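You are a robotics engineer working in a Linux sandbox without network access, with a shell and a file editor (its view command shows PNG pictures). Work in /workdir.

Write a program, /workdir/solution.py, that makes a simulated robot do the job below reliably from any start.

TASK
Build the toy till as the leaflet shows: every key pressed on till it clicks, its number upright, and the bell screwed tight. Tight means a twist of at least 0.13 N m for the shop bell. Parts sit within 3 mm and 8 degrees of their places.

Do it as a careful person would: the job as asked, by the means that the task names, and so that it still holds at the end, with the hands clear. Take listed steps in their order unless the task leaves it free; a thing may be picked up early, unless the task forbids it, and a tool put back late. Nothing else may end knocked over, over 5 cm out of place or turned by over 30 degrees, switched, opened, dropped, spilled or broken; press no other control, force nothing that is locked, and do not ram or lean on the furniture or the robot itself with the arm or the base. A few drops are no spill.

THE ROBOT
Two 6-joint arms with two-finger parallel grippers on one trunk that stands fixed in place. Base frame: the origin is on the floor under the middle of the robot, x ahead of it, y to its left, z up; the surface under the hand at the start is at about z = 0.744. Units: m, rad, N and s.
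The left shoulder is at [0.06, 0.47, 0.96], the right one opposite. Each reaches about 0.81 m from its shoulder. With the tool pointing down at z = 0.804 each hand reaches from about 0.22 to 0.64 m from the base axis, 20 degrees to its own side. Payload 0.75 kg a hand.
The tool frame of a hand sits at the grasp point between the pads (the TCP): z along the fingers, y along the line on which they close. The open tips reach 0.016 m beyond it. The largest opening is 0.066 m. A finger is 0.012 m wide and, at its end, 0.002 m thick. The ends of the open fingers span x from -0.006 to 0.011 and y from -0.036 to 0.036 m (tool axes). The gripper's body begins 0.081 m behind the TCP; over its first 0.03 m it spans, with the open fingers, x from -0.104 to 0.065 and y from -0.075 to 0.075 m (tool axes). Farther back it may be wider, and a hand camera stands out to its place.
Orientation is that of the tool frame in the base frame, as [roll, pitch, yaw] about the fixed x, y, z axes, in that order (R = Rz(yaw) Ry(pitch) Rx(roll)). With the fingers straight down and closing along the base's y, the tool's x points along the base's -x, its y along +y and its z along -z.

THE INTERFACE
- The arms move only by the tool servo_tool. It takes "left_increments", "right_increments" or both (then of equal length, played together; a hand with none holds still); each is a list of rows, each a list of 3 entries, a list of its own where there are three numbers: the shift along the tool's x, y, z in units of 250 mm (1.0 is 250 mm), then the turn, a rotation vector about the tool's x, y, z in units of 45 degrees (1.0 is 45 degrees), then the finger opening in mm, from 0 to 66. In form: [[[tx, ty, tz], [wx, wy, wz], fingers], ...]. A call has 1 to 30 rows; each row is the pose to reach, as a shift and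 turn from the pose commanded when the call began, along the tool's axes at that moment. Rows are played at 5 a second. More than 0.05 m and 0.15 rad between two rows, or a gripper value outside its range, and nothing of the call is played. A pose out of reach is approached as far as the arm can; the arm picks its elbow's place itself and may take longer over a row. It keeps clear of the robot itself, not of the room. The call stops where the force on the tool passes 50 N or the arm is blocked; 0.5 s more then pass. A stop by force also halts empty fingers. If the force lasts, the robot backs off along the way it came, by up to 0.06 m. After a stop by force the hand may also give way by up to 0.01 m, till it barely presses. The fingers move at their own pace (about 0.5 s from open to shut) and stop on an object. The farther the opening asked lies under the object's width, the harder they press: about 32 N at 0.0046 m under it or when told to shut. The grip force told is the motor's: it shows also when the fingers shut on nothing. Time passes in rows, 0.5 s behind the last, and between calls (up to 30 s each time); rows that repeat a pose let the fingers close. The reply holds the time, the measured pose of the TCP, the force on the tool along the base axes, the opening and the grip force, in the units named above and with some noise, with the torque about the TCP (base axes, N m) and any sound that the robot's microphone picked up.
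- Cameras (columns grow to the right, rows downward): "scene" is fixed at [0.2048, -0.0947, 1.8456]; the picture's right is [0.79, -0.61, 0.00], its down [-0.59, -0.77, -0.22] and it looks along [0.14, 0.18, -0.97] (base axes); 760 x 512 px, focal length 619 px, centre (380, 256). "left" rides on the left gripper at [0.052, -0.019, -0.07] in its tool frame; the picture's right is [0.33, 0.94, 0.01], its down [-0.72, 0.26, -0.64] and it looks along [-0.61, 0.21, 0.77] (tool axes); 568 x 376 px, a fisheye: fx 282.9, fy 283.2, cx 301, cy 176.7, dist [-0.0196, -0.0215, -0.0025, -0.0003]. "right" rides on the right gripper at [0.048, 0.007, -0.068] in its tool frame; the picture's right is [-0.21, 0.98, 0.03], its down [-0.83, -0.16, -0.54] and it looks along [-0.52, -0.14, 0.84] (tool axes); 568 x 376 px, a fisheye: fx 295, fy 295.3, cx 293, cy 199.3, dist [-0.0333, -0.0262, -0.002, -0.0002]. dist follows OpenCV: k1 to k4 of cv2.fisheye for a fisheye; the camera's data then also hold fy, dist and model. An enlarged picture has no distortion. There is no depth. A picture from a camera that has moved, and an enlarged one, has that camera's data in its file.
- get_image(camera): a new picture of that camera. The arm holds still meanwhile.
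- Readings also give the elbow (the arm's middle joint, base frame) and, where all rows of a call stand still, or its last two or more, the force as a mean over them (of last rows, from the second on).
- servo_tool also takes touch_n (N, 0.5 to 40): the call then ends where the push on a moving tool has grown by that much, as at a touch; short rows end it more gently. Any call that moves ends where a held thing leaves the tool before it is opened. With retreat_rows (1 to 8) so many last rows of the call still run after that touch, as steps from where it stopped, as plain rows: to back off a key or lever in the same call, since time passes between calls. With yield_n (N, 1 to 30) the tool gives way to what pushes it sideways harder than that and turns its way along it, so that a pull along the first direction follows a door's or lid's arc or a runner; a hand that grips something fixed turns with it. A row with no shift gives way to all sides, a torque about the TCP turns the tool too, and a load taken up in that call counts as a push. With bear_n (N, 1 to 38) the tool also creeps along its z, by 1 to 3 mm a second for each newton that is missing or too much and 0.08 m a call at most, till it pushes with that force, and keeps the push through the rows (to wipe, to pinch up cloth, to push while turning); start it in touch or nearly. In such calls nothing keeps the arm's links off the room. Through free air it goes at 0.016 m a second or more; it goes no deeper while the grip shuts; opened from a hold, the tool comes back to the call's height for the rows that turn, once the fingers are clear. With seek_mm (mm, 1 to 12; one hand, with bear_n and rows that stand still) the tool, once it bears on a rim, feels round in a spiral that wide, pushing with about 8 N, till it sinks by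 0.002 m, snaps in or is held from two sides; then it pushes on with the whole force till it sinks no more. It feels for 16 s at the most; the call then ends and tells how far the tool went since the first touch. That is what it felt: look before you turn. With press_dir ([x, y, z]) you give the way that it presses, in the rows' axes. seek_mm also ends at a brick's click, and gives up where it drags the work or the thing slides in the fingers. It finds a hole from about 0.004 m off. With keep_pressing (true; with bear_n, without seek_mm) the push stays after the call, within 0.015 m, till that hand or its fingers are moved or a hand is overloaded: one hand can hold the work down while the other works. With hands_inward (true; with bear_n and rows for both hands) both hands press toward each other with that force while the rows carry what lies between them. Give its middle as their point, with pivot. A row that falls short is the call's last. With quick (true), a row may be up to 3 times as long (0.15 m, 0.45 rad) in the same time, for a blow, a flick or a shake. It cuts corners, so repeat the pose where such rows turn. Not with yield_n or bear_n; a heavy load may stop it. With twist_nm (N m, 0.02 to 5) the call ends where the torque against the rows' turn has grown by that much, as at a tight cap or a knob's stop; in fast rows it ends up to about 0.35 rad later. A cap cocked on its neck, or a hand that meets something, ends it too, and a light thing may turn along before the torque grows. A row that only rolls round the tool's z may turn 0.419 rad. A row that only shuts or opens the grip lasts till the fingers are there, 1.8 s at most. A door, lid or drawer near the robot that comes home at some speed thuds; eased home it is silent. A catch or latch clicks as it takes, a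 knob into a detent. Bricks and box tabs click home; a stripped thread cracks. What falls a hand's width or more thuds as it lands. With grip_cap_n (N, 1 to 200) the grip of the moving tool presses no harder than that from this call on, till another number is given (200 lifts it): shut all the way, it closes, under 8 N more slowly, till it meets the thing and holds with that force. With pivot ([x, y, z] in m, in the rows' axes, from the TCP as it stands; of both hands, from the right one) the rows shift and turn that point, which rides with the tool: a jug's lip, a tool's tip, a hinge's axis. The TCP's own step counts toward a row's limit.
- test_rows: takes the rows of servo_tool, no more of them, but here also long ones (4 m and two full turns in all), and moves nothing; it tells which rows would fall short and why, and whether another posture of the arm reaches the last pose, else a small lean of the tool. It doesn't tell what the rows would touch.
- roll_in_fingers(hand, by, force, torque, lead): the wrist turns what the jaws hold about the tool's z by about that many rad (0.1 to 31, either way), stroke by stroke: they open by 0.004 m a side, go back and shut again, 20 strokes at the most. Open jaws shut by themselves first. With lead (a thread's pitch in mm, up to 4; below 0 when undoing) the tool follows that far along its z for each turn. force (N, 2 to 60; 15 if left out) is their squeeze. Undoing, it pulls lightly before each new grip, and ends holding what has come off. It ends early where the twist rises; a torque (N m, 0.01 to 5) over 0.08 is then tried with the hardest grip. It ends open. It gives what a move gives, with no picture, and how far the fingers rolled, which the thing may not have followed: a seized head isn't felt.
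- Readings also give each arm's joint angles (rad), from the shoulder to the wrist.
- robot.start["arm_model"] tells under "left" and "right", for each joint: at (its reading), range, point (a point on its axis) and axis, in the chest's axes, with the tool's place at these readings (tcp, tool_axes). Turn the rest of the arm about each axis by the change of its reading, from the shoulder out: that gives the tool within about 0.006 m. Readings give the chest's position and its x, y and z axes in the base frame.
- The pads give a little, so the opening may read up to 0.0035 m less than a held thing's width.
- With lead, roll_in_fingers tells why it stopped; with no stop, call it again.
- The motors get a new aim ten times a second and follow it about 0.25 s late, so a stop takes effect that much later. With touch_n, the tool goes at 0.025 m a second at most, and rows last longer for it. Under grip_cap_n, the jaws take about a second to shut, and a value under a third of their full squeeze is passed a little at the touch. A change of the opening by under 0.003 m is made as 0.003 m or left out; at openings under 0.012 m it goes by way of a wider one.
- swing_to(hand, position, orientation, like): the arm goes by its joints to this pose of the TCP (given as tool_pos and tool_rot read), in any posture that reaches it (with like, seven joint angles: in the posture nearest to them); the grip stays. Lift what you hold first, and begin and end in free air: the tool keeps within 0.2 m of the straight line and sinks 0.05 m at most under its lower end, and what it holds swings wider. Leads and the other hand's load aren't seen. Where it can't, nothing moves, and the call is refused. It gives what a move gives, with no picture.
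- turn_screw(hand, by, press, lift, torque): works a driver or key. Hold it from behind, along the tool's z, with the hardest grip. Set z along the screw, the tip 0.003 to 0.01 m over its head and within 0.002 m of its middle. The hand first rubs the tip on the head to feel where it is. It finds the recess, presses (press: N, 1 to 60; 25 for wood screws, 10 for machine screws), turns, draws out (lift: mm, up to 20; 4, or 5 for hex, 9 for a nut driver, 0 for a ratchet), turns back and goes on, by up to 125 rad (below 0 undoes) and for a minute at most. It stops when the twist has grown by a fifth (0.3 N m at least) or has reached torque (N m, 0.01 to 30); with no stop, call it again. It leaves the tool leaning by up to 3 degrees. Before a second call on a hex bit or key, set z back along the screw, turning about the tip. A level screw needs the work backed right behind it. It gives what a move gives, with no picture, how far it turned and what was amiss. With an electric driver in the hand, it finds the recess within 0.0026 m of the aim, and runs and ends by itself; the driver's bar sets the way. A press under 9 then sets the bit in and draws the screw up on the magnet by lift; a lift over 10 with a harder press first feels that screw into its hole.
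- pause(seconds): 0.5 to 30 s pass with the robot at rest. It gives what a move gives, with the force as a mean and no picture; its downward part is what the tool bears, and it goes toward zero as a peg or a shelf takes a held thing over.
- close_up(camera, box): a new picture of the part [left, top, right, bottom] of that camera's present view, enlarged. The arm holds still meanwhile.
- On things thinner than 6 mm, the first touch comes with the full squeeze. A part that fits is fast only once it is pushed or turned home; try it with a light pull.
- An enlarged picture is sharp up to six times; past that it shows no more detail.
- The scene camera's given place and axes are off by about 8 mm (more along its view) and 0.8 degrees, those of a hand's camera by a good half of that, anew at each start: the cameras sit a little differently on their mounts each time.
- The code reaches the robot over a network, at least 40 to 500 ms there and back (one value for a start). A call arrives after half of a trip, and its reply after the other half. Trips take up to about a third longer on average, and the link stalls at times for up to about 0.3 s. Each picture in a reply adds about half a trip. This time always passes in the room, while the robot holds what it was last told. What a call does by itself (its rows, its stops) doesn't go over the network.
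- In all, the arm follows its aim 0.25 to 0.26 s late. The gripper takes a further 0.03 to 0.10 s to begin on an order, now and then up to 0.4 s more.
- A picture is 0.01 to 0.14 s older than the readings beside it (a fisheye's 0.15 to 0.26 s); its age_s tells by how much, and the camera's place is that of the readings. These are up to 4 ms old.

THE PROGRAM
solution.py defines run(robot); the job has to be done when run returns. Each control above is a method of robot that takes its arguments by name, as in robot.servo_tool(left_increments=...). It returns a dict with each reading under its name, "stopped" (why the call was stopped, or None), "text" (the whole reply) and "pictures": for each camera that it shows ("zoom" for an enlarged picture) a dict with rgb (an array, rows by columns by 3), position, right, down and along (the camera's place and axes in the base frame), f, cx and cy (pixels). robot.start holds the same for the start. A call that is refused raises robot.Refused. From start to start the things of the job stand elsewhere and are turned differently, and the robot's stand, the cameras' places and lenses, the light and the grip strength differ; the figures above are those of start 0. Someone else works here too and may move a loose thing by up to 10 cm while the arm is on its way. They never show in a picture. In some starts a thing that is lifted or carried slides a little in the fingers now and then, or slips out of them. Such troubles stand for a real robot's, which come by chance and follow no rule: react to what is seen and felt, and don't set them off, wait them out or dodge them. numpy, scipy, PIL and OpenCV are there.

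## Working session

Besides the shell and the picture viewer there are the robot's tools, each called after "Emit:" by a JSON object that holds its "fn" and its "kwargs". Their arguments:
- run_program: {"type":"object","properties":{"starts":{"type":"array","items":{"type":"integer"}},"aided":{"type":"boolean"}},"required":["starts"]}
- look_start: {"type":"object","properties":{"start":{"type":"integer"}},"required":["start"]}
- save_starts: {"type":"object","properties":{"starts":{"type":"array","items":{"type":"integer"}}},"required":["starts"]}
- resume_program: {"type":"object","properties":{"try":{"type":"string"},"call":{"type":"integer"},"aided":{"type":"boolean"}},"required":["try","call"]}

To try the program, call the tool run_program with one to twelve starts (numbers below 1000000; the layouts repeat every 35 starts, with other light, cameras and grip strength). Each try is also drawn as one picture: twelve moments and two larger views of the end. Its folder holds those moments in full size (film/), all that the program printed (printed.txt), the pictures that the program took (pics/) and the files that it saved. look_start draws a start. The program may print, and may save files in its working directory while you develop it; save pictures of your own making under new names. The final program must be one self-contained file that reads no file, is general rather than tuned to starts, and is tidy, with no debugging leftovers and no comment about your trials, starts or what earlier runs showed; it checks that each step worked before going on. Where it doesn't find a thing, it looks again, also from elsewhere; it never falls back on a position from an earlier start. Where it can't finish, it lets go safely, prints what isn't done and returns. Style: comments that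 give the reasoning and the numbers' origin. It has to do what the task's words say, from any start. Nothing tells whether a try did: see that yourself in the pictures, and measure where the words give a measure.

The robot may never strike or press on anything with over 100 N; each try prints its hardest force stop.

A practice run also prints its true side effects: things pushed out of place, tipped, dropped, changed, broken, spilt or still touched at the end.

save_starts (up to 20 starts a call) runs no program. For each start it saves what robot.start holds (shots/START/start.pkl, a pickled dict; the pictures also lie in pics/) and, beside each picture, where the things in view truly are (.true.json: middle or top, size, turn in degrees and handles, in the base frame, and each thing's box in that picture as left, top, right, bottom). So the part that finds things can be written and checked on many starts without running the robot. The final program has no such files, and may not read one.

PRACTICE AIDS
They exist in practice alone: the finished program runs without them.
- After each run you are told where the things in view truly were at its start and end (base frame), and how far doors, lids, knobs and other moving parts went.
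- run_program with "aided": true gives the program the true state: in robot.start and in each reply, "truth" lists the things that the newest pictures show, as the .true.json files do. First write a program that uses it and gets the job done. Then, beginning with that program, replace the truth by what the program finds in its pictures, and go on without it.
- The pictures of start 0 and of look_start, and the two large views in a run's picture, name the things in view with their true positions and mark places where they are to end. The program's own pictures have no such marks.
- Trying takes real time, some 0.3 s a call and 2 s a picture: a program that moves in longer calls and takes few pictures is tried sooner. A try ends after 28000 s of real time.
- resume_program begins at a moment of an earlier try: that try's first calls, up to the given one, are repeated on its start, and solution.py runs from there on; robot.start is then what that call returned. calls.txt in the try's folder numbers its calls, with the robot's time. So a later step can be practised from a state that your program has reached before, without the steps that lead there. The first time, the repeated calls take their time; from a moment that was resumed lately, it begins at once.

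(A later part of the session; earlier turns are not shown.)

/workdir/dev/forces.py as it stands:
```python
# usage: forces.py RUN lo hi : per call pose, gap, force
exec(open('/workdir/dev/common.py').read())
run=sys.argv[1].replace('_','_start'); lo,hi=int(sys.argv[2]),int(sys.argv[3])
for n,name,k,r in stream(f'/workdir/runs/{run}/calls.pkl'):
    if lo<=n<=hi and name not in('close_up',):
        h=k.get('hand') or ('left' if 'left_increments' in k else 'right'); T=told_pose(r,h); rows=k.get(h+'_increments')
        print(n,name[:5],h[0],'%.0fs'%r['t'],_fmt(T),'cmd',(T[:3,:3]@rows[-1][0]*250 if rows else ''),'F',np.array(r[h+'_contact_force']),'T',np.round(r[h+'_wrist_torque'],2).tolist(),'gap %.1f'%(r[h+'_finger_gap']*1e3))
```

```bash
cd /workdir && dev/n.sh 035_ ; cat dev/n.sh; cat dev/devtail.py
```

```text
== 035_start87
#811 see_held brown 0.96 4.1 [-1.3 0 3.5 0.1 -0.02 0.01] 
#902 poke right 1.3 <0.0 3.3 32.7 y-90.0 t180.0> x21
#941 TROUBLE the roll stands out by 2.2 mm x7
#1211 1841s picks 25 | tries drawer:6 3:2 gold:2 | proud 17 7:-1.3 total:-1.1 roll:2.4
== 035_start88
#924 poke left 1.8 <0.0 -81.4 28.7 y-90.0 t172.0> 
#953 1620s picks 28 | tries drawer:6 brown:2 | proud 19 bell:-1.1
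== 035_start89
#354 see_held drawer 0.56 47.4 [0.07 -0.01 0.18 0.21 4.1 -0.33] 
#950 poke left 1.7 <0.0 -74.9 27.7 y-90.0 t172.0> 
#979 1304s picks 29 | tries drawer:6 | proud 19 0:1.2 total:-1.5 roll:1.3
== 035_start90
#192 TROUBLE the fingers shut to 0.0 mm on the key 2 
#205 find 2 0.97 <417.8 152.9 755.6 y62.4 t0.0> 
#231 TROUBLE something lies where the key 6 was to be set down 
#253 TROUBLE something lies where the key 6 was to be set down 
#492 see_held drawer 0.59 55.1 [0 -0.01 -0 0.09 0.66 -0.01] 
#941 see_held brown 0.91 4.3 [-1.6 0 4 0.11 -0.02 -0.03] 
#1094 1438s picks 33 | tries drawer:6 | proud 19 drawer:-1.0 total:-1.1 silver:-1.2
== 035_start91
#174 find total 0.78 <482.0 262.2 736.4 y122.8 t0.0> 
#201 find 4 0.77 <555.7 164.0 736.4 y95.0 t0.0> 
#385 [stopped in row 10 (left hand): the force on the tool passed its limit at 50 N (the readings are from after the stop); the co 
#617 see_held 9 1 21.6 [-1.5 0.01 3.4 0.03 -0.27 -0] 
#810 TROUBLE no hand can take the brown coin from where it lies x7
#834 1339s picks 25 | tries drawer:6 | proud 13 bell:-1.0
== 035_start92
#186 find bell 1 <297.6 -165.8 747.3 y-0.4 t0.0> 
#265 find 3 0.75 <219.7 131.4 747.8 y77.6 t0.0> 
#387 find post 0.97 <206.0 -135.0 771.3 y26.9 t0.0> 
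#727 poke right 2.1 <1.3 0.0 23.5 y-0.0 t164.0> x21
#760 TROUBLE the key 7 has not clicked x7
#976 1345s picks 9 | tries drawer:6 | proud 3 bell:-2.7
== 035_start93
#313 find bell 0.96 <616.4 -248.3 752.4 y0.2 t0.0> 
#1122 1799s picks 30 | tries drawer:6 | proud 19 bell:-1.3 8:-2.1
== 035_start94
#186 find bell 0.91 <350.7 -502.2 740.3 y3.1 t0.0> 
#234 see_held 2 0.86 19.5 [-13.7 0 7.7 -0.04 869 0.02] 
#234 TROUBLE the key 2 has turned in the fingers 
#696 see_held 2 0.79 19.5 [-3.9 -0 3.4 -0.03 -0.14 0.03] 
#737 find 2 0.96 <421.4 498.8 743.6 y-179.3 t90.0> 
#903 see_held gold 1 3.6 [-1 0.01 3.6 0.04 0.02 0.04] 
#907 see_held gold 0.89 3.6 [1.6 0 -3.6 -0.12 0.11 -0.07] 
#1035 1318s picks 27 | tries drawer:6 bell:4 brown:2 silver:3 gold:2 post:2 | proud 19 drawer:-1.1 2:1.1 total:-1.4
#!/bin/bash
# dev/n.sh RUN [lo hi] : with a range all notes, else a digest
for f in /workdir/runs/${1/_/_start}*/notes.txt; do
[ -n "$2" ] && [[ $f != */${1/_/_start}/* ]] && continue
if [ -n "$2" ]; then awk -v a=$2 -v b=$3 '{n=substr($1,2)+0; if(n>=a&&n<=b)print}' $f | grep -v -e judge -e CHECKP | cut -c1-200 | sed 's/ [0-9]*s / /; s/-0 /0 /g'
else echo "== $(basename $(dirname $f))"; python3 /workdir/dev/digest.py $f; fi; done

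# ======== development harness (never part of the final program)
import pickle as _pk, time as _tm, os as _os, traceback as _tb
_ST={'n':0,'t':0,'fits':0}
def _fmt(v):
    if isinstance(v,np.ndarray) and v.shape==(4,4): return '<%.1f %.1f %.1f y%.1f t%.1f>'%(*(v[:3,3]*1e3),yaw_of(v)/DEG if v[2,2]>-0.5 else np.arctan2(v[1,0],v[0,0])/DEG,np.arccos(np.clip(v[2,2],-1,1))/DEG)
    if isinstance(v,(np.ndarray,list,tuple)): return '['+' '.join(_fmt(x) for x in v)+']'
    if isinstance(v,(float,np.floating)): return '%.3g'%v if abs(v)>=10 else '%.2g'%round(v,2)
    return str(v)
def note(*a):
    with open('notes.txt','a') as f: print('#%d %.0fs'%(_ST['n'],_ST['t']),*[_fmt(v) for v in a],file=f)
class _Rec:
    def __init__(s,r): s._r=r; s.start=r.start; s.Refused=r.Refused
    def __getattr__(s,name):
        def call(**k):
            r=getattr(s._r,name)(**k); _ST['n']+=1; _ST['t']=r.get('t',_ST['t'])
            with open('calls.pkl','ab') as f: _pk.dump((_ST['n'],name,k,{a:b for a,b in r.items() if a!='pictures'}),f)
            extra=[l for l in r['text'].split('\n') if not l.startswith(('t:','left_','right_','chest','left joints','right joints','stops so far'))]
            if name not in('close_up','get_image','test_rows') and (extra or r['stopped']): note('  REPLY',name,extra)
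            return r
        return call
_look=Arm.look
def _look2(self,points):
    pic=_look(self,points); pic.n=_ST['n']
    d={k:v for k,v in pic.__dict__.items() if k in('pose','f','centre','n')}
    d.update(hand=self.hand,q=self.q,gap=self.gap,mount=self.chain.mount,file=max((f for f in _os.listdir('pics') if f.endswith('zoom.png')),key=lambda f:int(f.split('_')[0])) if _os.path.isdir('pics') and any(f.endswith('zoom.png') for f in _os.listdir('pics')) else None)
    if d['file'] is None: d['png']=cv2.imencode('.png',pic.rgb)[1]
    with open('looks.pkl','ab') as f: _pk.dump(d,f)
    return pic
Arm.look=_look2
_fit=fit_shape
def fit_shape(pic,solids,*a,**k):
    fit=_fit(pic,solids,*a,**k)
    if fit.found is not None and hasattr(pic,'n'):
        with open('fits.pkl','ab') as f: _pk.dump((pic.n,len(solids),fit.share,fit.T,pic.pixels(apply(fit.T,fit.found[0])).astype(np.float16),fit.found[4]),f)
    return fit
def _state(cell):
    return dict(cell={k:v for k,v in cell.__dict__.items() if k not in('robot','arms','parts')},start=_ST['start'],
        arms={h:({k:(v.name if k=='part' and v else v) for k,v in a.__dict__.items() if k not in('robot','chain','reply','other')},a.chain.__dict__) for h,a in cell.arms.items()},
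        parts={n:{**{k:getattr(p,k) for k in('pose','score','clicked','done')},'on':p.on and p.on.name} for n,p in cell.parts.items()})
def checkpoint(cell,tag):
    import zlib
    _os.makedirs('cp',exist_ok=True); open('cp/%d.pkl'%_ST['n'],'wb').write(zlib.compress(_pk.dumps(_state(cell)),1)); note('CHECKPOINT',tag)
def restore(cls,robot,path):
    import zlib
    d=_pk.loads(zlib.decompress(open(path,'rb').read())); st=d['start']; now=robot.start; robot.start=_ST['start']=st
    for p in st['pictures'].values(): p['rgb']=np.zeros(p['shape'],np.uint8)
    c=cls(robot); c.__dict__.update(d['cell']); c.parts=kit(c.scale); _ST['n']=int(path.split('/')[-1][:-4])
    for n,v in d['parts'].items(): c.parts[n].__dict__.update(v); c.parts[n].on=c.parts.get(v.get('on'))
    for h,(a,ch) in d['arms'].items():
        c.arms[h].__dict__.update(a); c.arms[h].chain.__dict__.update(ch); c.arms[h].part=c.parts.get(a['part'])
        if a['habit'].shape[1]==2: c.arms[h].habit=np.pad(a['habit'],((0,0),(0,1))); c.arms[h].doubt=np.pad(a['doubt'],((0,0),(0,1),(0,1)))
    for p in st['pictures'].values(): del p['rgb']
    if 'left_tool_pos' in now:
        for a in c.arms.values(): a.read(now)
    return c
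_run=run
def run(robot):
    t0=_tm.time(); c0=_tm.process_time()
    _ST['start']={**robot.start,'pictures':{c:{**{k:v for k,v in p.items() if k!='rgb'},'shape':p['rgb'].shape} for c,p in robot.start['pictures'].items()}}
    try: _run(_Rec(robot))
    except Exception: note(_tb.format_exc()); print('EXC',_tb.format_exc()[-100:])
    import resource; print('real %.0f s, cpu %.0f s, %d MB'%(_tm.time()-t0,_tm.process_time()-c0,resource.getrusage(0).ru_maxrss/1024))
```

```bash
cd /workdir && cat src/e_arm.py
```

```text
# ---------------------------------------------------------------- moving an arm

OPEN = 66 * MM
REST = np.array([0, -0.35, 1.95, 0, 1.35, 0])        # folded up over its own side, clear of the other arm
STIFFNESS = np.array([43, 265, 227, 78, 37, 20])     # of the joints, in N m per rad
DOWN = np.diag([-1.0, 1, -1])        # fingers down, camera on the robot's side


class Arm:
    """Drives one arm in joint space. q is where the motors are; adding the offsets gives the true angles."""

    def __init__(self, robot, hand):
        self.robot, self.hand, self.chain = robot, hand, Chain(robot.start, hand)
        self.heard, self.other = "", None            # the sounds of its calls; the other arm
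        self.read(robot.start)
        self.aim, self.aim_known, self.opening = self.q.copy(), False, OPEN
        self.part = self.held = None                 # what it holds, and that part's pose in the tool's frame
        self.span, self.origin = 0.0, None           # the fingers' gap when they took it, and where it lay
        self.load = 0.0                              # the weight borne, in N
        # A joint rests short of its aim by sag * lever + friction * direction + drift (rad); all are learnt on the way.
        self.habit = np.array([[0, 5, 0], [42, 12, 0], [38, 6.5, 0], [0, 2.7, 0], [0, 2.2, 0], [0, 3.5, 0]]) * 1e-3
        self.doubt = np.array([np.diag([s, f, 0]) for s, f in zip([0, 12, 12, 10, 10, 0], [2, 4, 3, 1.5, 1.5, 2])]) ** 2 * 1e-6

    def read(self, reply):
        self.reply = reply
        self.q = self.chain.ik_many(told_pose(reply, self.hand)[None])[0][0]
        self.gap = reply[self.hand + "_finger_gap"]
        self.heard += "".join(line for line in reply["text"].splitlines() if line.startswith("heard"))
        return reply

    @property
    def angles(self):
        return self.q + self.chain.offsets

    @property
    def tool(self):
        return self.chain.fk(self.angles)

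    @property
    def holding(self):
        return self.part is not None and self.gap > self.span / 2

    def hull(self, opening):
        """Points on the fingers, the gripper and its camera, in the tool's frame."""
        finger = FINGER_POINTS + [0, opening / 2, 0]
        return np.vstack([finger, finger * [1, -1, 1], GRIPPER_POINTS, CAMERA_POINTS + self.chain.mount[:3, 3]])

    def near(self, T):
        """Joint angles for the pose; where it is out of reach, for one drawn back toward the rest pose."""
        step = step_to(T, self.chain.fk(np.r_[self.chain.ik_many(T[None])[0][0, 0], REST[1:]])) * [1, 1, 1, 0, 0, 0]
        angles, ok = self.chain.ik_many(np.array([nudge(T, step * s) for s in np.linspace(0, 0.5, 26)]), -4 * MM)
        return angles[ok.argmax()].clip(LOW - 0.02, HIGH + 0.02)

    def strain(self, poses, spare):
        """How ill each tool pose suits the arm: 0 is easy; infinite where it, or 4 cm over it, is out of reach."""
        q, ok = self.chain.ik_many(poses, spare)
        above = poses.copy()
        above[:, 2, 3] += 0.04
        ok &= self.chain.ik_many(above, spare - 2 * MM)[1]
        straightness = (0.48 / np.maximum(q[:, 2] - self.chain.crank, 0.1)) ** 4          # a stretched arm aims badly
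        return np.where(ok, np.sum(((2 * q - LOW - HIGH) / (HIGH - LOW)) ** 6, 1) * 0.5 + 0.02 * q[:, 5] ** 2 + straightness, np.inf)

    def levers(self, q):
        """How fast the arm's weight, taken to sit in the wrist, rises with each joint (m per rad)."""
        return self.chain.jacobian(q, apply(self.chain.fk(q), [0, 0, -0.13]))[2]

    def lead(self, q, direction):
        lead = self.habit[:, 0] * self.levers(q) + self.habit[:, 1] * direction + self.habit[:, 2]
        return lead + self.load * self.chain.jacobian(q)[2] / STIFFNESS if self.load else lead

    def beyond(self, force):
        """How far past their angles the soft joints must be aimed for the fingertips to press with this force."""
        return self.chain.jacobian(self.angles, apply(self.tool, FINGERTIP))[:3].T @ force / STIFFNESS

    def learn(self, direction):
        """One step of a Kalman filter for each joint that has moved freely in a known direction."""
        features = np.c_[self.levers(self.q), direction, np.ones(6)]
        fading = np.array([1, 1, 0.85])
        for j in np.flatnonzero(np.abs(direction) > 0.99):
            self.habit[j] *= fading
            self.doubt[j] = self.doubt[j] * np.outer(fading, fading) + np.diag([0.0003, 0.0002, 0.0016]) ** 2
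            gain = self.doubt[j] @ features[j]
            gain /= features[j] @ gain + 0.003 ** 2
            self.habit[j] += gain * np.clip(self.aim[j] - self.q[j] - self.habit[j] @ features[j], -0.012, 0.012)
            self.doubt[j] -= np.outer(gain, features[j] @ self.doubt[j])

    def rows(self, aims):
        back = inv(self.chain.fk(self.aim))
        steps = [back @ self.chain.fk(aim) for aim in aims]
        return [[list(D[:3, 3] / 0.25), list(turn_of(D) / (45 * DEG)), float(self.opening / MM)] for D in steps]

    def play(self, aims, **options):
        """Sends joint aims as rows, in calls that turn less than half a turn. Tells why it stopped, if it did."""
        pairs, aims = zip([self.aim, *aims], aims), []
        for a, b in pairs:                           # a row may go 0.05 m and 0.15 rad, a quick one three times as far
            step = step_to(self.chain.fk(a), self.chain.fk(b)) / (3 if options.get("quick") else 1)
            aims += list(np.linspace(a, b, 2 + int(max(norm(step[:3]) / 0.045, norm(step[3:]) / 0.14)))[1:])
        while aims:
            turned = np.cumsum(np.abs(np.diff([self.aim] + aims[:30], axis=0)).sum(1))
            count = max(1, np.searchsorted(turned, 3.0))
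            part, aims = aims[:count], aims[count:]
            reply = self.read(self.robot.servo_tool(**{self.hand + "_increments": self.rows(part)}, **options))
            self.aim = np.array(part[-1])
            self.aim_known &= "out of reach" not in reply["text"]
            if reply["stopped"]:
                self.lose_aim()
                return reply["stopped"]
        return None

    def lose_aim(self):
        """After a stop the robot has changed both arms' aims by itself; the next swing sets one anew."""
        for arm in (self, self.other):
            arm.aim, arm.aim_known = arm.q + arm.lead(arm.q, 0), False

    def check(self, stopped):
        if stopped:
            raise Trouble(f"the {self.hand} arm was stopped: {stopped}")

    def swing(self, angles):
        q = angles - self.chain.offsets
        aim = q + self.lead(q, np.clip((q - self.q) / 0.005, -1, 1))
        T = self.chain.fk(aim)
        try:
            reply = self.read(self.robot.swing_to(
                hand=self.hand, position=list(T[:3, 3]), like=list(np.insert(aim * self.chain.sign, 2, 0)),
                orientation=list(Rotation.from_matrix(T[:3, :3]).as_euler("xyz"))))
        except self.robot.Refused:
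            self.check(self.follow([[angles]], 0.1))
            return
        self.aim, self.aim_known = aim, True
        if reply["stopped"]:
            self.lose_aim()

    def paced(self, qs, speed):
        """Motor angles, row by row, along a path: at up to speed m/s, easing in and out, and resting at its end."""
        tools = [self.chain.fk(q) for q in qs]
        steps = np.array([step_to(A, B) for A, B in zip(tools, tools[1:])])
        turned = np.maximum(norm(steps[:, 3:]), np.abs(np.diff(qs, axis=0)).max(1))
        way = np.r_[0, np.cumsum(np.maximum(norm(steps[:, :3]), 0.18 * turned) + 1e-9)]
        count = int(np.ceil(way[-1] / (0.2 * speed))) + 2
        pace = np.minimum(1, np.minimum(np.arange(1, count + 1) / 2, (np.arange(count, 0, -1) - 0.5) / 3))
        marks = way[-1] * np.r_[np.cumsum(pace) / pace.sum(), 1]
        return np.array([np.interp(marks, way, column) for column in qs.T]).T

    def follow(self, legs, speed=0.3, learn=True, push=None, **options):
        """Goes along legs, each a list of true joint angles, leading sag and friction.

        With push, a force in N, the fingertips then press with that force for a moment and ease off again.
        """
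        aims, first, last, direction = [], self.q, self.q, np.zeros(6)
        for leg in legs:
            first, qs = last, np.vstack([last, leg - self.chain.offsets])
            if leg is legs[-1] or np.ptp(qs, axis=0).max() > 0.005:
                for q in self.paced(qs, speed):
                    direction, last = np.clip(direction + (q - last) / 0.002, -1, 1), q
                    aims.append(q + self.lead(q, direction))
        if push is not None:
            aims += [aims[-1] + self.beyond(push) * share for share in (0.35, 0.7, 1, 1, 0.4, 0, 0)]
        stopped = self.play(aims, quick=speed > 0.1, **options)
        if learn and push is None and not stopped and self.aim_known and not self.load:
            self.learn(direction * (np.abs(last - first) > 0.015))
        return stopped

    def line(self, T, speed=0.1, **options):
        """Takes the tool straight to the true pose T."""
        step = step_to(self.tool, T)
        shares = np.linspace(0, 1, 2 + int(norm(step[:3]) / 0.01))[1:]
        angles, ok = self.chain.ik_many(np.array([nudge(self.tool, step * s) for s in shares]), -4 * MM)
        if not ok.all():
            raise Trouble(f"the {self.hand} hand can't reach that far")
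        return self.follow([angles], speed, **options)

    def rise(self, by, speed=0.08):
        """Draws the tool straight up, as far as the arm's reach allows."""
        self.check(self.follow([[self.near(raised(self.tool, dz)) for dz in np.linspace(0, by, 6)[1:]]], speed))

    def trim(self, T):
        """One small move of those joints that are off the true pose T; the others rest in the middle of their friction."""
        miss = self.chain.ik_many(T[None])[0][0] - self.angles
        effect = np.abs(miss) * np.maximum(norm(self.chain.jacobian(self.q)[:3].T), 0.05)
        direction = np.sign(miss) * (effect > 0.4 * MM)
        aim = self.q + miss * np.abs(direction) + self.lead(self.q, direction)
        self.check(self.play([self.aim + (aim - self.aim) * s for s in (0.65, 1, 1)]))
        self.learn(direction)

    def grip(self, opening, rows=1, **options):
        self.opening = float(np.clip(opening, 0, OPEN))
        return self.play([self.aim] * rows, **options)

    def fingers(self):
        """The fingers as bodies in the camera's frame."""
        return [(FINGERS[side], inv(self.chain.mount) @ pose([0, side * self.gap / 2, 0])) for side in (1, -1)]

    def look(self, points):
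        """An enlarged picture that holds these points of the room, as far as the camera sees them."""
        lens, size = self.chain.lens, np.array(self.chain.frame_size)
        seen = apply(inv(self.tool @ self.chain.mount), points)
        angle = np.minimum(np.arctan2(norm(seen[:, :2]), seen[:, 2]), 52 * DEG)
        bent = angle * (1 + angle[:, None] ** [2, 4, 6, 8] @ lens["dist"])
        px = unit(seen[:, :2] + 1e-9) * bent[:, None] * lens["f"] + [lens["cx"], lens["cy"]]
        low, high = np.clip(px.min(0), 0, size - 60), np.clip(px.max(0), 60, size)
        box = [int(v) for v in (*low, *np.maximum(high, low + 60))]
        data = self.robot.close_up(camera=self.hand, box=box)["pictures"]["zoom"]
        self.q = self.chain.ik_many((told_camera(data) @ inv(self.chain.told_mount))[None])[0][0]
        return Picture(data, self.tool @ self.chain.mount, self.fingers())

    def look_at(self, point, radius):
        camera = self.tool @ self.chain.mount
        across = np.linalg.svd([point - camera[:3, 3]])[2][1:]
        return self.look(point + circle(radius, 0, count=12)[:, :2] @ across)
```

```bash
cd /workdir && dev/n.sh 035_92 695 765; grep -c snap runs/035_start92/notes.txt; grep snap runs/035_start92/notes.txt | cut -c1-200; python3 dev/forces.py 035_92 715 735
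```

```text
#695 see_till 0.94 [-0.25 0.64 0.43 5.2 -1.6 -2.2]
#696 proud bell 0.94 <0.1 0.2 -2.6 y0.0 t1.6>
#697 see_till 0.93 [-0.04 0.01 0.01 -0.08 -0.03 -0.07]
#698 proud bell 0.94 <0.1 0.3 -2.7 y-0.1 t1.4>
#698 plan 7 left 0.27 2.4 <260.5 282.3 758.6 y93.2 t157.5> None
#702 see_again 7 0.75 [-0.56 -0.39 0 0 0 -3.1]
#704 steer 0 [-0.12 -1.1 0.98]
#705 grip 7 18.6 19.4 32.7
#707 see_held 7 0.96 18.6 [0.45 0.01 -0.21 0.03 -0.75 -0.02]
#711 see_till 0.95 [0.37 -0.41 -0.72 -2.6 -2 -0.44]
#712 see_held 7 0.95 18.6 [0.99 0.01 -0.47 0.01 -116 -0]
#714 see_till 0.96 [0.1 0.08 -0.16 3.6 1.9 1.4]
#715 steer 1 [-0.05 -0.17 1.3]
#716 slide_in 7 2 <-0.1 -0.7 3.0 y-0.3 t0.2>
#717 slide_in 7 10 <-0.5 -0.5 2.0 y-0.4 t0.4>
#718 slide_in 7 18 <-0.1 -0.5 2.4 y-0.3 t0.2>
#719 slide_in 7 27 <-0.2 -0.4 1.8 y-0.3 t0.1>
#720 slide_in 7 36 <-0.0 -0.1 0.9 y0.2 t0.4>
#721 see_held 7 0.92 18.6 [0.3 0.01 -0.4 0.01 -0.62 -0.01]
#722   REPLY servo_tool [heard: snap]
#726 see_till 0.98 [-0.22 -0.1 -0.17 -3.1 -0.18 -2.6]
#727 proud 7 1 <0.2 0.1 -0.0 y0.3 t0.0>
#727 poke right 2.1 <1.3 0.0 23.5 y-0.0 t164.0>
#732 see_till 0.93 [-0.64 -0.28 0.48 0.23 7.2 0.66]
#739 see_till 0.93 [-0.1 0.16 -0.08 -0.15 -2.1 0.1]
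#740 proud 7 0.81 <-0.1 0.3 0.2 y-0.2 t0.0>
#740 poke right 2.1 <1.3 0.0 23.5 y-0.0 t164.0>
#742 see_till 0.95 [0.16 0.19 0.24 0.95 0.87 -0.17]
#749 see_till 0.95 [-0.07 -0.07 0.13 -0.7 -0.79 0.67]
#750 proud 7 0.79 <-0.1 0.3 0.2 y-0.2 t0.0>
#750 poke right 2.1 <1.3 0.0 23.5 y-0.0 t164.0>
#752 see_till 0.95 [0.16 -0.16 -0.35 0.29 0.83 -0.27]
#759 see_till 0.95 [-0.04 0.17 0.03 -0.13 -0.78 0.03]
#760 proud 7 0.79 <-0.1 0.3 0.3 y-0.2 t0.0>
#760 TROUBLE the key 7 has not clicked
#764 find_till_again 0.98 <357.4 -4.1 741.0 y179.6 t0.7>
#765 see_till 0.97 [0.18 0.16 -0.06 3.4 -3 -0.08]
1
#722 979s   REPLY servo_tool [heard: snap]
715 servo l 962s <433.5 -6.2 813.7 y-90.5 t150.8> cmd [ 0.9 -0.4  2.9] F [ 8.5 -9.2 -2.9] T [0.04, 0.1, -0.1] gap 18.6
716 servo l 965s <433.5 -5.7 805.6 y-91.2 t150.5> cmd [ -5.9   0.5 -26.7] F [-1.   1.2  5.4] T [0.13, 0.17, -0.09] gap 18.6
717 servo l 968s <433.9 -6.0 804.7 y-91.4 t151.0> cmd [ 1.2 -3.6  3.8] F [-5.3  8.1  6. ] T [0.05, -0.09, -0.11] gap 18.6
718 servo l 971s <433.6 -5.9 805.0 y-91.1 t150.6> cmd [-0.8  3.3 -1.9] F [-5.3  5.9  3.5] T [0.02, -0.08, -0.05] gap 18.6
719 servo l 974s <433.6 -6.1 804.4 y-91.2 t150.7> cmd [-2.1 -0.4 -2.6] F [-0.8  3.1  8. ] T [0.02, 0.02, -0.15] gap 18.6
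720 servo l 977s <433.4 -6.3 803.5 y-90.5 t150.5> cmd [ 0.8 -0.1  0.8] F [-5.   5.4  5.7] T [-0.08, -0.16, 0.0] gap 18.6
722 servo l 979s <433.3 -6.6 803.7 y-90.4 t150.4> cmd [0. 0. 0.] F [-0.2 -1.3  1.1] T [0.06, 0.04, 0.04] gap 25.7
723 servo l 980s <433.5 -4.9 850.4 y-90.6 t151.0> cmd [ 6.4 -2.7 69.9] F [ 0.7  1.3 -4.5] T [-0.07, -0.1, -0.01] gap 25.7
724 servo l 982s <434.6 -4.9 851.5 y-90.4 t151.0> cmd [0. 0. 0.] F [ 2.9 -1.4 -3.8] T [-0.01, 0.09, -0.08] gap 0.0
725 servo l 983s <435.0 -5.0 852.0 y-90.4 t150.9> cmd [0. 0. 0.] F [ 3.9 -2.3 -3.2] T [-0.02, 0.12, -0.07] gap 66.0
728 servo l 985s <476.6 254.0 999.9 y-138.5 t160.8> cmd [104.7 156.8 233.6] F [ 6.2 -3.5  1.9] T [-0.09, -0.03, 0.09] gap 66.0
729 servo l 988s <346.6 471.3 1061.2 y179.4 t168.8> cmd [ 14.  213.4 144.7] F [ 5.7 -1.5  3.2] T [-0.07, -0.09, 0.06] gap 66.0
730 servo r 990s <480.5 -219.1 986.0 y-178.2 t167.1> cmd [141.1 254.5 -70.6] F [-6.  -4.9 -1.5] T [-0.06, 0.08, 0.09] gap 66.0
731 servo r 992s <429.8 -16.1 870.3 y-178.5 t163.6> cmd [ -53.1  207.6 -114.1] F [ -6.4 -10.4  -0.3] T [-0.06, 0.1, 0.04] gap 66.0
733 servo r 994s <430.9 -16.3 870.5 y-178.6 t163.3> cmd [0. 0. 0.] F [-4.4 -6.3  0.9] T [-0.06, 0.09, 0.05] gap 0.0
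734 servo r 996s <431.2 -16.3 830.5 y-178.5 t163.3> cmd [ -2.7  -3.9 -44.6] F [-2.1 -3.4  2.2] T [-0.11, 0.05, -0.01] gap 0.0
735 servo r 1000s <431.9 -14.9 820.1 y-178.4 t163.0> cmd [  0.4   0.8 -12. ] F [3.  4.1 7.2] T [-0.21, 0.11, 0.04] gap 0.0
```

```bash
cd /workdir && cat src/h_plan.py; dev/n.sh 035_91 800 812
```

```text
# ---------------------------------------------------------------- planning grasps and places

LEEWAY = 5 * MM                                      # between each open finger and the part
REGRASP = 2.5                                        # the cost of setting a part down and taking it anew
DRAWN = 64 * MM                                      # the drawer stands out this far when the hand lets go of it
THREAD = 5 * MM                                      # the bell stands this high before it is screwed
STOPOVERS = [(0.27, 0)] + [(x, side * y) for side in (1, -1) for x, y in ((0.27, 0.13), (0.38, 0.16), (0.36, 0.32), (0.42, 0.5))]


def askew(tools):
    """Each tool pose turned and leant about its fingertips; the closing fingers then bring the part into line."""
    tips = tools[:, :3, 3] + tools[:, :3, :3] @ FINGERTIP
    for yaw, lean in itertools.product((0, -20 * DEG, 20 * DEG), np.array([0, -3, 3, -12, 12, -22, 22]) * DEG):
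        leant = tools.copy()
        leant[:, :3, :3] = Rz(yaw) @ Rotation.from_rotvec(np.cross(Z, tools[:, :3, 1]) * lean).as_matrix() @ tools[:, :3, :3]
        leant[:, :3, 3] = tips - leant[:, :3, :3] @ FINGERTIP + Z * abs(lean) * 0.015
        yield leant, 15 * yaw ** 2 + 25 * lean ** 2


class Planner(Cell):
    """Chooses hands, grasps and places by their costs. Hands always come and go straight up and down."""

    def __init__(self, robot):
        super().__init__(robot)
        self.site, self.route = None, []             # where the till is built, and its poses on the way there

    def obstacles(self, part, price=np.inf):
        """Maps of heights, each with what it costs to dip into it: known things, their nearness, and the clutter."""
        known = self.heights([part])
        clutter = self.clutter.copy()
        if part.pose is not None:                    # right beside a part, the views can't tell how high things are
            stamp(clutter, part.pose[:3, 3] + circle(part.radius + 0.02, 0), self.table)
        return [(cv2.dilate(known, disc(2 * MM)), price), (cv2.dilate(known, disc(6 * MM)), 0.4), (clutter, 4.0)]

    def crowding(self, arm, tools, openings, obstacles):
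        """The cost of what the hand would touch, or nearly, at each of these poses."""
        cost = np.zeros(len(tools))
        for opening in np.unique(openings):
            some, hull = openings == opening, arm.hull(min(opening, OPEN))
            clouds = np.float32(hull @ tools[some, :3, :3].transpose(0, 2, 1) + tools[some, None, :3, 3])
            low, cells = clouds[..., 2] - np.interp(hull[:, 2], [-0.03, 0.01], [4 * MM, -MM]), cells_of(clouds)
            cost[some] = sum(np.where(np.any(low < heights[cells], 1), price, 0) for heights, price in obstacles)
        return cost

    def holds(self, arm, part, poses, obstacles, seating=False, grasps=None, loosely=False):
        """The cost of each grasp, and the tool's pose for it, with the part at each of these poses (all the same way up)."""
        spare = -MM if grasps else MM if loosely else 6 * MM            # a plan leaves room for the part to sit a little otherwise
        grasps, widths = grasps or (part.grasps, part.widths)
        local = (part.twins[:, None] @ grasps).reshape(-1, 4, 4)
        up = poses[0, 2, :3] @ local[:, :3, :3]
        tilt = np.arccos(np.clip(-up[:, 2], -1, 1))
        # The bell is turned by the wrist, so there the tool must be upright. Elsewhere a tilt only makes aiming harder.
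        usable = np.flatnonzero((tilt < (3 if seating and part.name == "bell" else 55) * DEG) & (np.abs(up[:, 1]) < 0.3))
        if seating and part.name == "drawer":        # the camera must face the till, and see it between fingers that are far apart
            usable = usable[(local[usable, 1, 0] < -0.5) & (widths[usable % len(grasps)] == widths.max())]
        if part.name in SLOTS and not seating and abs(poses[0, 2, 1]) < 0.5:          # by its rim, a standing coin is squeezed out
            usable = usable[widths[usable % len(grasps)] == widths.min()]
        which = usable % len(grasps)
        bias = (tilt[usable] / ((24 if seating else 45) * DEG)) ** 2 + 20 * up[usable, 1] ** 2
        plain = (poses[:, None] @ local[usable]).reshape(-1, 4, 4)
        slot = (np.arange(len(poses))[:, None] * len(grasps) + which).ravel()
        openings = np.tile(widths[which], len(poses)) + LEEWAY * (1 if seating else 4 if loosely else 2)
        best, best_tools = np.full(len(poses) * len(grasps), np.inf), np.zeros((len(poses) * len(grasps), 4, 4))
        for tools, extra in askew(plain) if loosely and len(plain) else [(plain, 0)]:
            cost = arm.strain(tools, spare) * (1 + seating) + np.tile(bias, len(poses)) + extra
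            ok = np.flatnonzero(np.isfinite(cost))
            cost[ok] += self.crowding(arm, tools[ok], openings[ok], obstacles)
            if seating:                              # the camera sees more of the till when it looks inward
                cost += 0.4 + 3 * np.sum(tools[:, :2, 0] * (tools[:, :2, 3] - self.till.pose[:2, 3]), 1)
                cost += sum(2.0 * (tools[:, :3, 0] @ side > 0.85) for side in part.tried)
            better = np.flatnonzero(cost < best[slot])
            better = better[np.argsort(-cost[better])]
            best[slot[better]], best_tools[slot[better]] = cost[better], tools[better]
        return best.reshape(len(poses), -1), best_tools.reshape(len(poses), -1, 4, 4)

    def seat_of(self, part):
        """Where the hand has to bring a part: its place, but for the drawer and the bell, which have a way to go from there."""
        return self.till.pose @ shifted(part.place, {"drawer": -Y * DRAWN, "bell": Z * THREAD}.get(part.name, 0) * self.scale)

    def footprint(self, site, margin=0.0, part=None):
        """The corners of the table that a part must leave to the till; till the drawer is in, with room for that and a finger in front."""
        drawer = self.parts["drawer"]
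        front = -100 if drawer.on or part is drawer else -225
        return apply(site, ring(220 * self.scale + 2 * margin / MM, (82 - front) * self.scale + 2 * margin / MM, 0, 0,
                                0, (82 + front) / 2 * self.scale) * MM)

    def swept(self):
        """Points round the ground that the till passes over on the way to its site, with 1 cm to spare."""
        return np.vstack([apply(T, self.till.points * 1.1) for T in self.route])

    def room_for(self, part):
        """The map of how far it is to the nearest thing, to the table's edge, and to the ground that the till needs."""
        free = stamp(np.uint8(self.floor & (self.heights([part]) < self.table + MM)), self.swept(), 0)
        return cv2.distanceTransform(stamp(free, self.footprint(self.site, 0, part), 0), cv2.DIST_L2, 5) * CELL

    def lying(self, part, R):
        """Poses on free table, in twelve yaws, of the part turned by R: where it is, and on the roomiest spot near each handy point."""
        room, edges = self.room_for(part), edge_points(part.solids[:4])
        places = CORNER + np.argwhere(room[::4, ::4] > 0) * 4 * CELL
        spare = room[cells_of(places)] - norm((part.points @ R.T)[:, :2]).max()
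        merit = np.minimum(spare, 0.045) + 2 * np.minimum(spare, 0.015)
        spots = [places[np.argmax(merit - 0.3 * norm(places - near))] for near in STOPOVERS]
        spots += [] if part.pose is None else [part.pose[:2, 3]]
        poses = [pose([*spot, self.table - (part.points @ R[2]).min()], Rz(yaw) @ R)
                 for spot in np.unique(spots, axis=0) for yaw in np.arange(12) * 30 * DEG]
        return np.array([T for T in poses if room[cells_of(apply(T, edges))].min() > 0.014])

    def stopovers(self, part, obstacles):
        """Poses on free table, upright and, for a part that isn't, on its sides too; and each arm's holds on them."""
        ways = [] if part.name in SLOTS else [np.eye(3)]
        if abs(part.pose[2, 1]) > 0.5 if part.name in SLOTS else part.pose[2, 2] < 0.9:
            ways += [(rest @ S)[:3, :3] for rest, _ in part.rests[1:] for S in part.lookalikes]
        ways = [ways[k] for k in np.unique(np.round([R[2] for R in ways], 3) + 0.0, axis=0, return_index=True)[1]]
        groups = [poses for poses in (self.lying(part, R) for R in ways) if len(poses)]
        costs = [np.vstack([np.zeros((0, len(part.grasps)))] + [self.holds(arm, part, poses, obstacles)[0] for poses in groups])
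                 for arm in self.arms.values()]
        return [T for poses in groups for T in poses], np.array(costs)

    def picks(self, part, obstacles):
        """For each arm and grasp, the cost of taking the part from where it lies, and the tool's pose."""
        for loosely in (False, True):
            costs, tools = zip(*[self.holds(arm, part, part.pose[None], obstacles, loosely=loosely) for arm in self.arms.values()])
            if np.isfinite(costs).any():
                break
        return np.vstack(costs), np.vstack(tools)

    def movable(self, part):
        """Whether a part can be got out of the way. A coin is better left in its rack."""
        return part.name not in SLOTS and np.isfinite(self.picks(part, self.obstacles(part))[0]).any()

    def plan(self, part, park=False):
        """The first leg of the part's cheapest way to its seat: arm, grip's width, tool's pose, and the stopover if any."""
        arms, obstacles = list(self.arms.values()), self.obstacles(part)
        if park:
            onward = np.array([self.holds(arm, part, (self.site @ part.place)[None], [])[0][0] for arm in arms]).clip(0, 20)
            direct = np.full_like(onward, np.inf)
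        else:
            onward = direct = np.array([self.holds(arm, part, self.seat_of(part)[None], obstacles, True)[0][0] for arm in arms])
        (pick, tools), stopover = self.picks(part, obstacles), None
        if np.min(pick + direct) > pick.min() + onward.min() + REGRASP:
            poses, costs = self.stopovers(part, obstacles)
            for _ in range(4 * bool(poses)):         # each round allows one more stopover on the way
                via = costs + np.min(costs + onward[:, None], (0, 2))[:, None] + REGRASP
                onward = np.minimum(direct, via.min(1))
                k, grasp = np.unravel_index(np.argmin(pick + onward), pick.shape)
                stopover = poses[via[k, :, grasp].argmin()] if onward[k, grasp] < direct[k, grasp] else None
                if park:
                    break
        total = pick + (direct if stopover is None else onward)
        k, grasp = np.unravel_index(total.argmin(), pick.shape)
        note("plan", part.name, arms[k].hand, pick[k, grasp], total.min(), tools[k, grasp], stopover)
        if np.isinf(total.min()):
            raise Trouble(f"no hand can take the {part} from where it lies")
        return arms[k], part.widths[grasp], tools[k, grasp], stopover

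    def sites(self):
        """Places for building the till, best first: on free table, and with every seat in reach of an upright hand."""
        poses = np.array([pose([x, y, self.table], Rz(yaw)) for x in np.arange(0.30, 0.53, 0.02)
                          for y in np.arange(-0.2, 0.21, 0.02) for yaw in np.arange(24) * 15 * DEG])
        shoulders = np.array([arm.chain.shoulder[:2] for arm in self.arms.values()])[:, None]
        low, high = (f(self.footprint(np.eye(4), 0.012), 0) for f in (np.min, np.max))
        ground = np.array(list(itertools.product(*np.linspace(low[:2], high[:2], 20).T, [0], [1])))
        cells = cells_of(ground @ poses.transpose(0, 2, 1))
        # The till itself must stand on the table; the drawer in front of it had better be over the table too.
        blocked = np.maximum(self.heights([self.till, *self.pieces]), self.clutter) > self.table + MM
        cost = np.sum(2.0 * blocked[cells] + ~self.floor[cells] * np.where(ground[:, 1] > -0.09, 1, 0.05), 1)
        for part in self.pieces:
            hand_at = part.place[:, 3] - [0, 0.17 * (part.name == "drawer"), 0, 0]
            # An upright tool reaches 0.59 m from the shoulder, a tilted one 0.7 m.
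            costs = (np.maximum(norm((poses @ hand_at)[:, :2] - shoulders) - 0.54, 0) / 0.07) ** 2
            costs += (np.maximum(0.27 - (poses @ hand_at)[:, 0], 0) / 0.03) ** 2              # near the robot's own plate
            if part.name in ("bell", "drawer"):
                costs *= 30 if part.name == "bell" else 3
            if part.pose is not None:
                away = norm(part.pose[:2, 3] - shoulders)
                costs += (away > max(0.66, away.min())) * (30 if part.name in SLOTS else 2 * REGRASP)
                at = np.einsum("nji,nj->ni", poses[:, :2, :2], part.pose[:2, 3] - poses[:, :2, 3])
                in_the_way = norm(at - at.clip(low[:2], high[:2])) < part.radius
                cost += in_the_way * (100 if not self.movable(part) else 0.8 if part.name in STEMS else 1.6)
            cost += costs.min(0)
        cost += 0.3 * np.abs(wrap(np.arctan2(poses[:, 1, 0], poses[:, 0, 0]) - yaw_of(self.till.pose)))
        note("site", poses[cost.argmin()], cost.min())
        best = np.argsort(cost)[:150]
        return poses[best], cost[best]
#801 see_till 0.92 [0.02 0 -0.07 0.34 0.77 -0.27]
#801 steer 0 [-0.63 -0.2 -1.1]
#802 slide_in total 2 <-0.5 0.7 0.3 y-0.1 t0.2>
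#803 slide_in total 10 <-0.3 0.5 0.5 y-0.1 t0.1>
#804   REPLY servo_tool [heard: snap]
#804 slide_in total 18 <0.1 0.5 -0.5 y0.1 t0.1>
#809 see_till 0.92 [-0.09 -0.07 0.33 -1.6 -0.93 0.66]
#810 proud total 0.84 <-0.0 0.0 -0.4 y0.2 t0.0>
#810 plan brown left inf inf <0.0 0.0 0.0 y0.0 t90.0> None
#810 TROUBLE no hand can take the brown coin from where it lies
```

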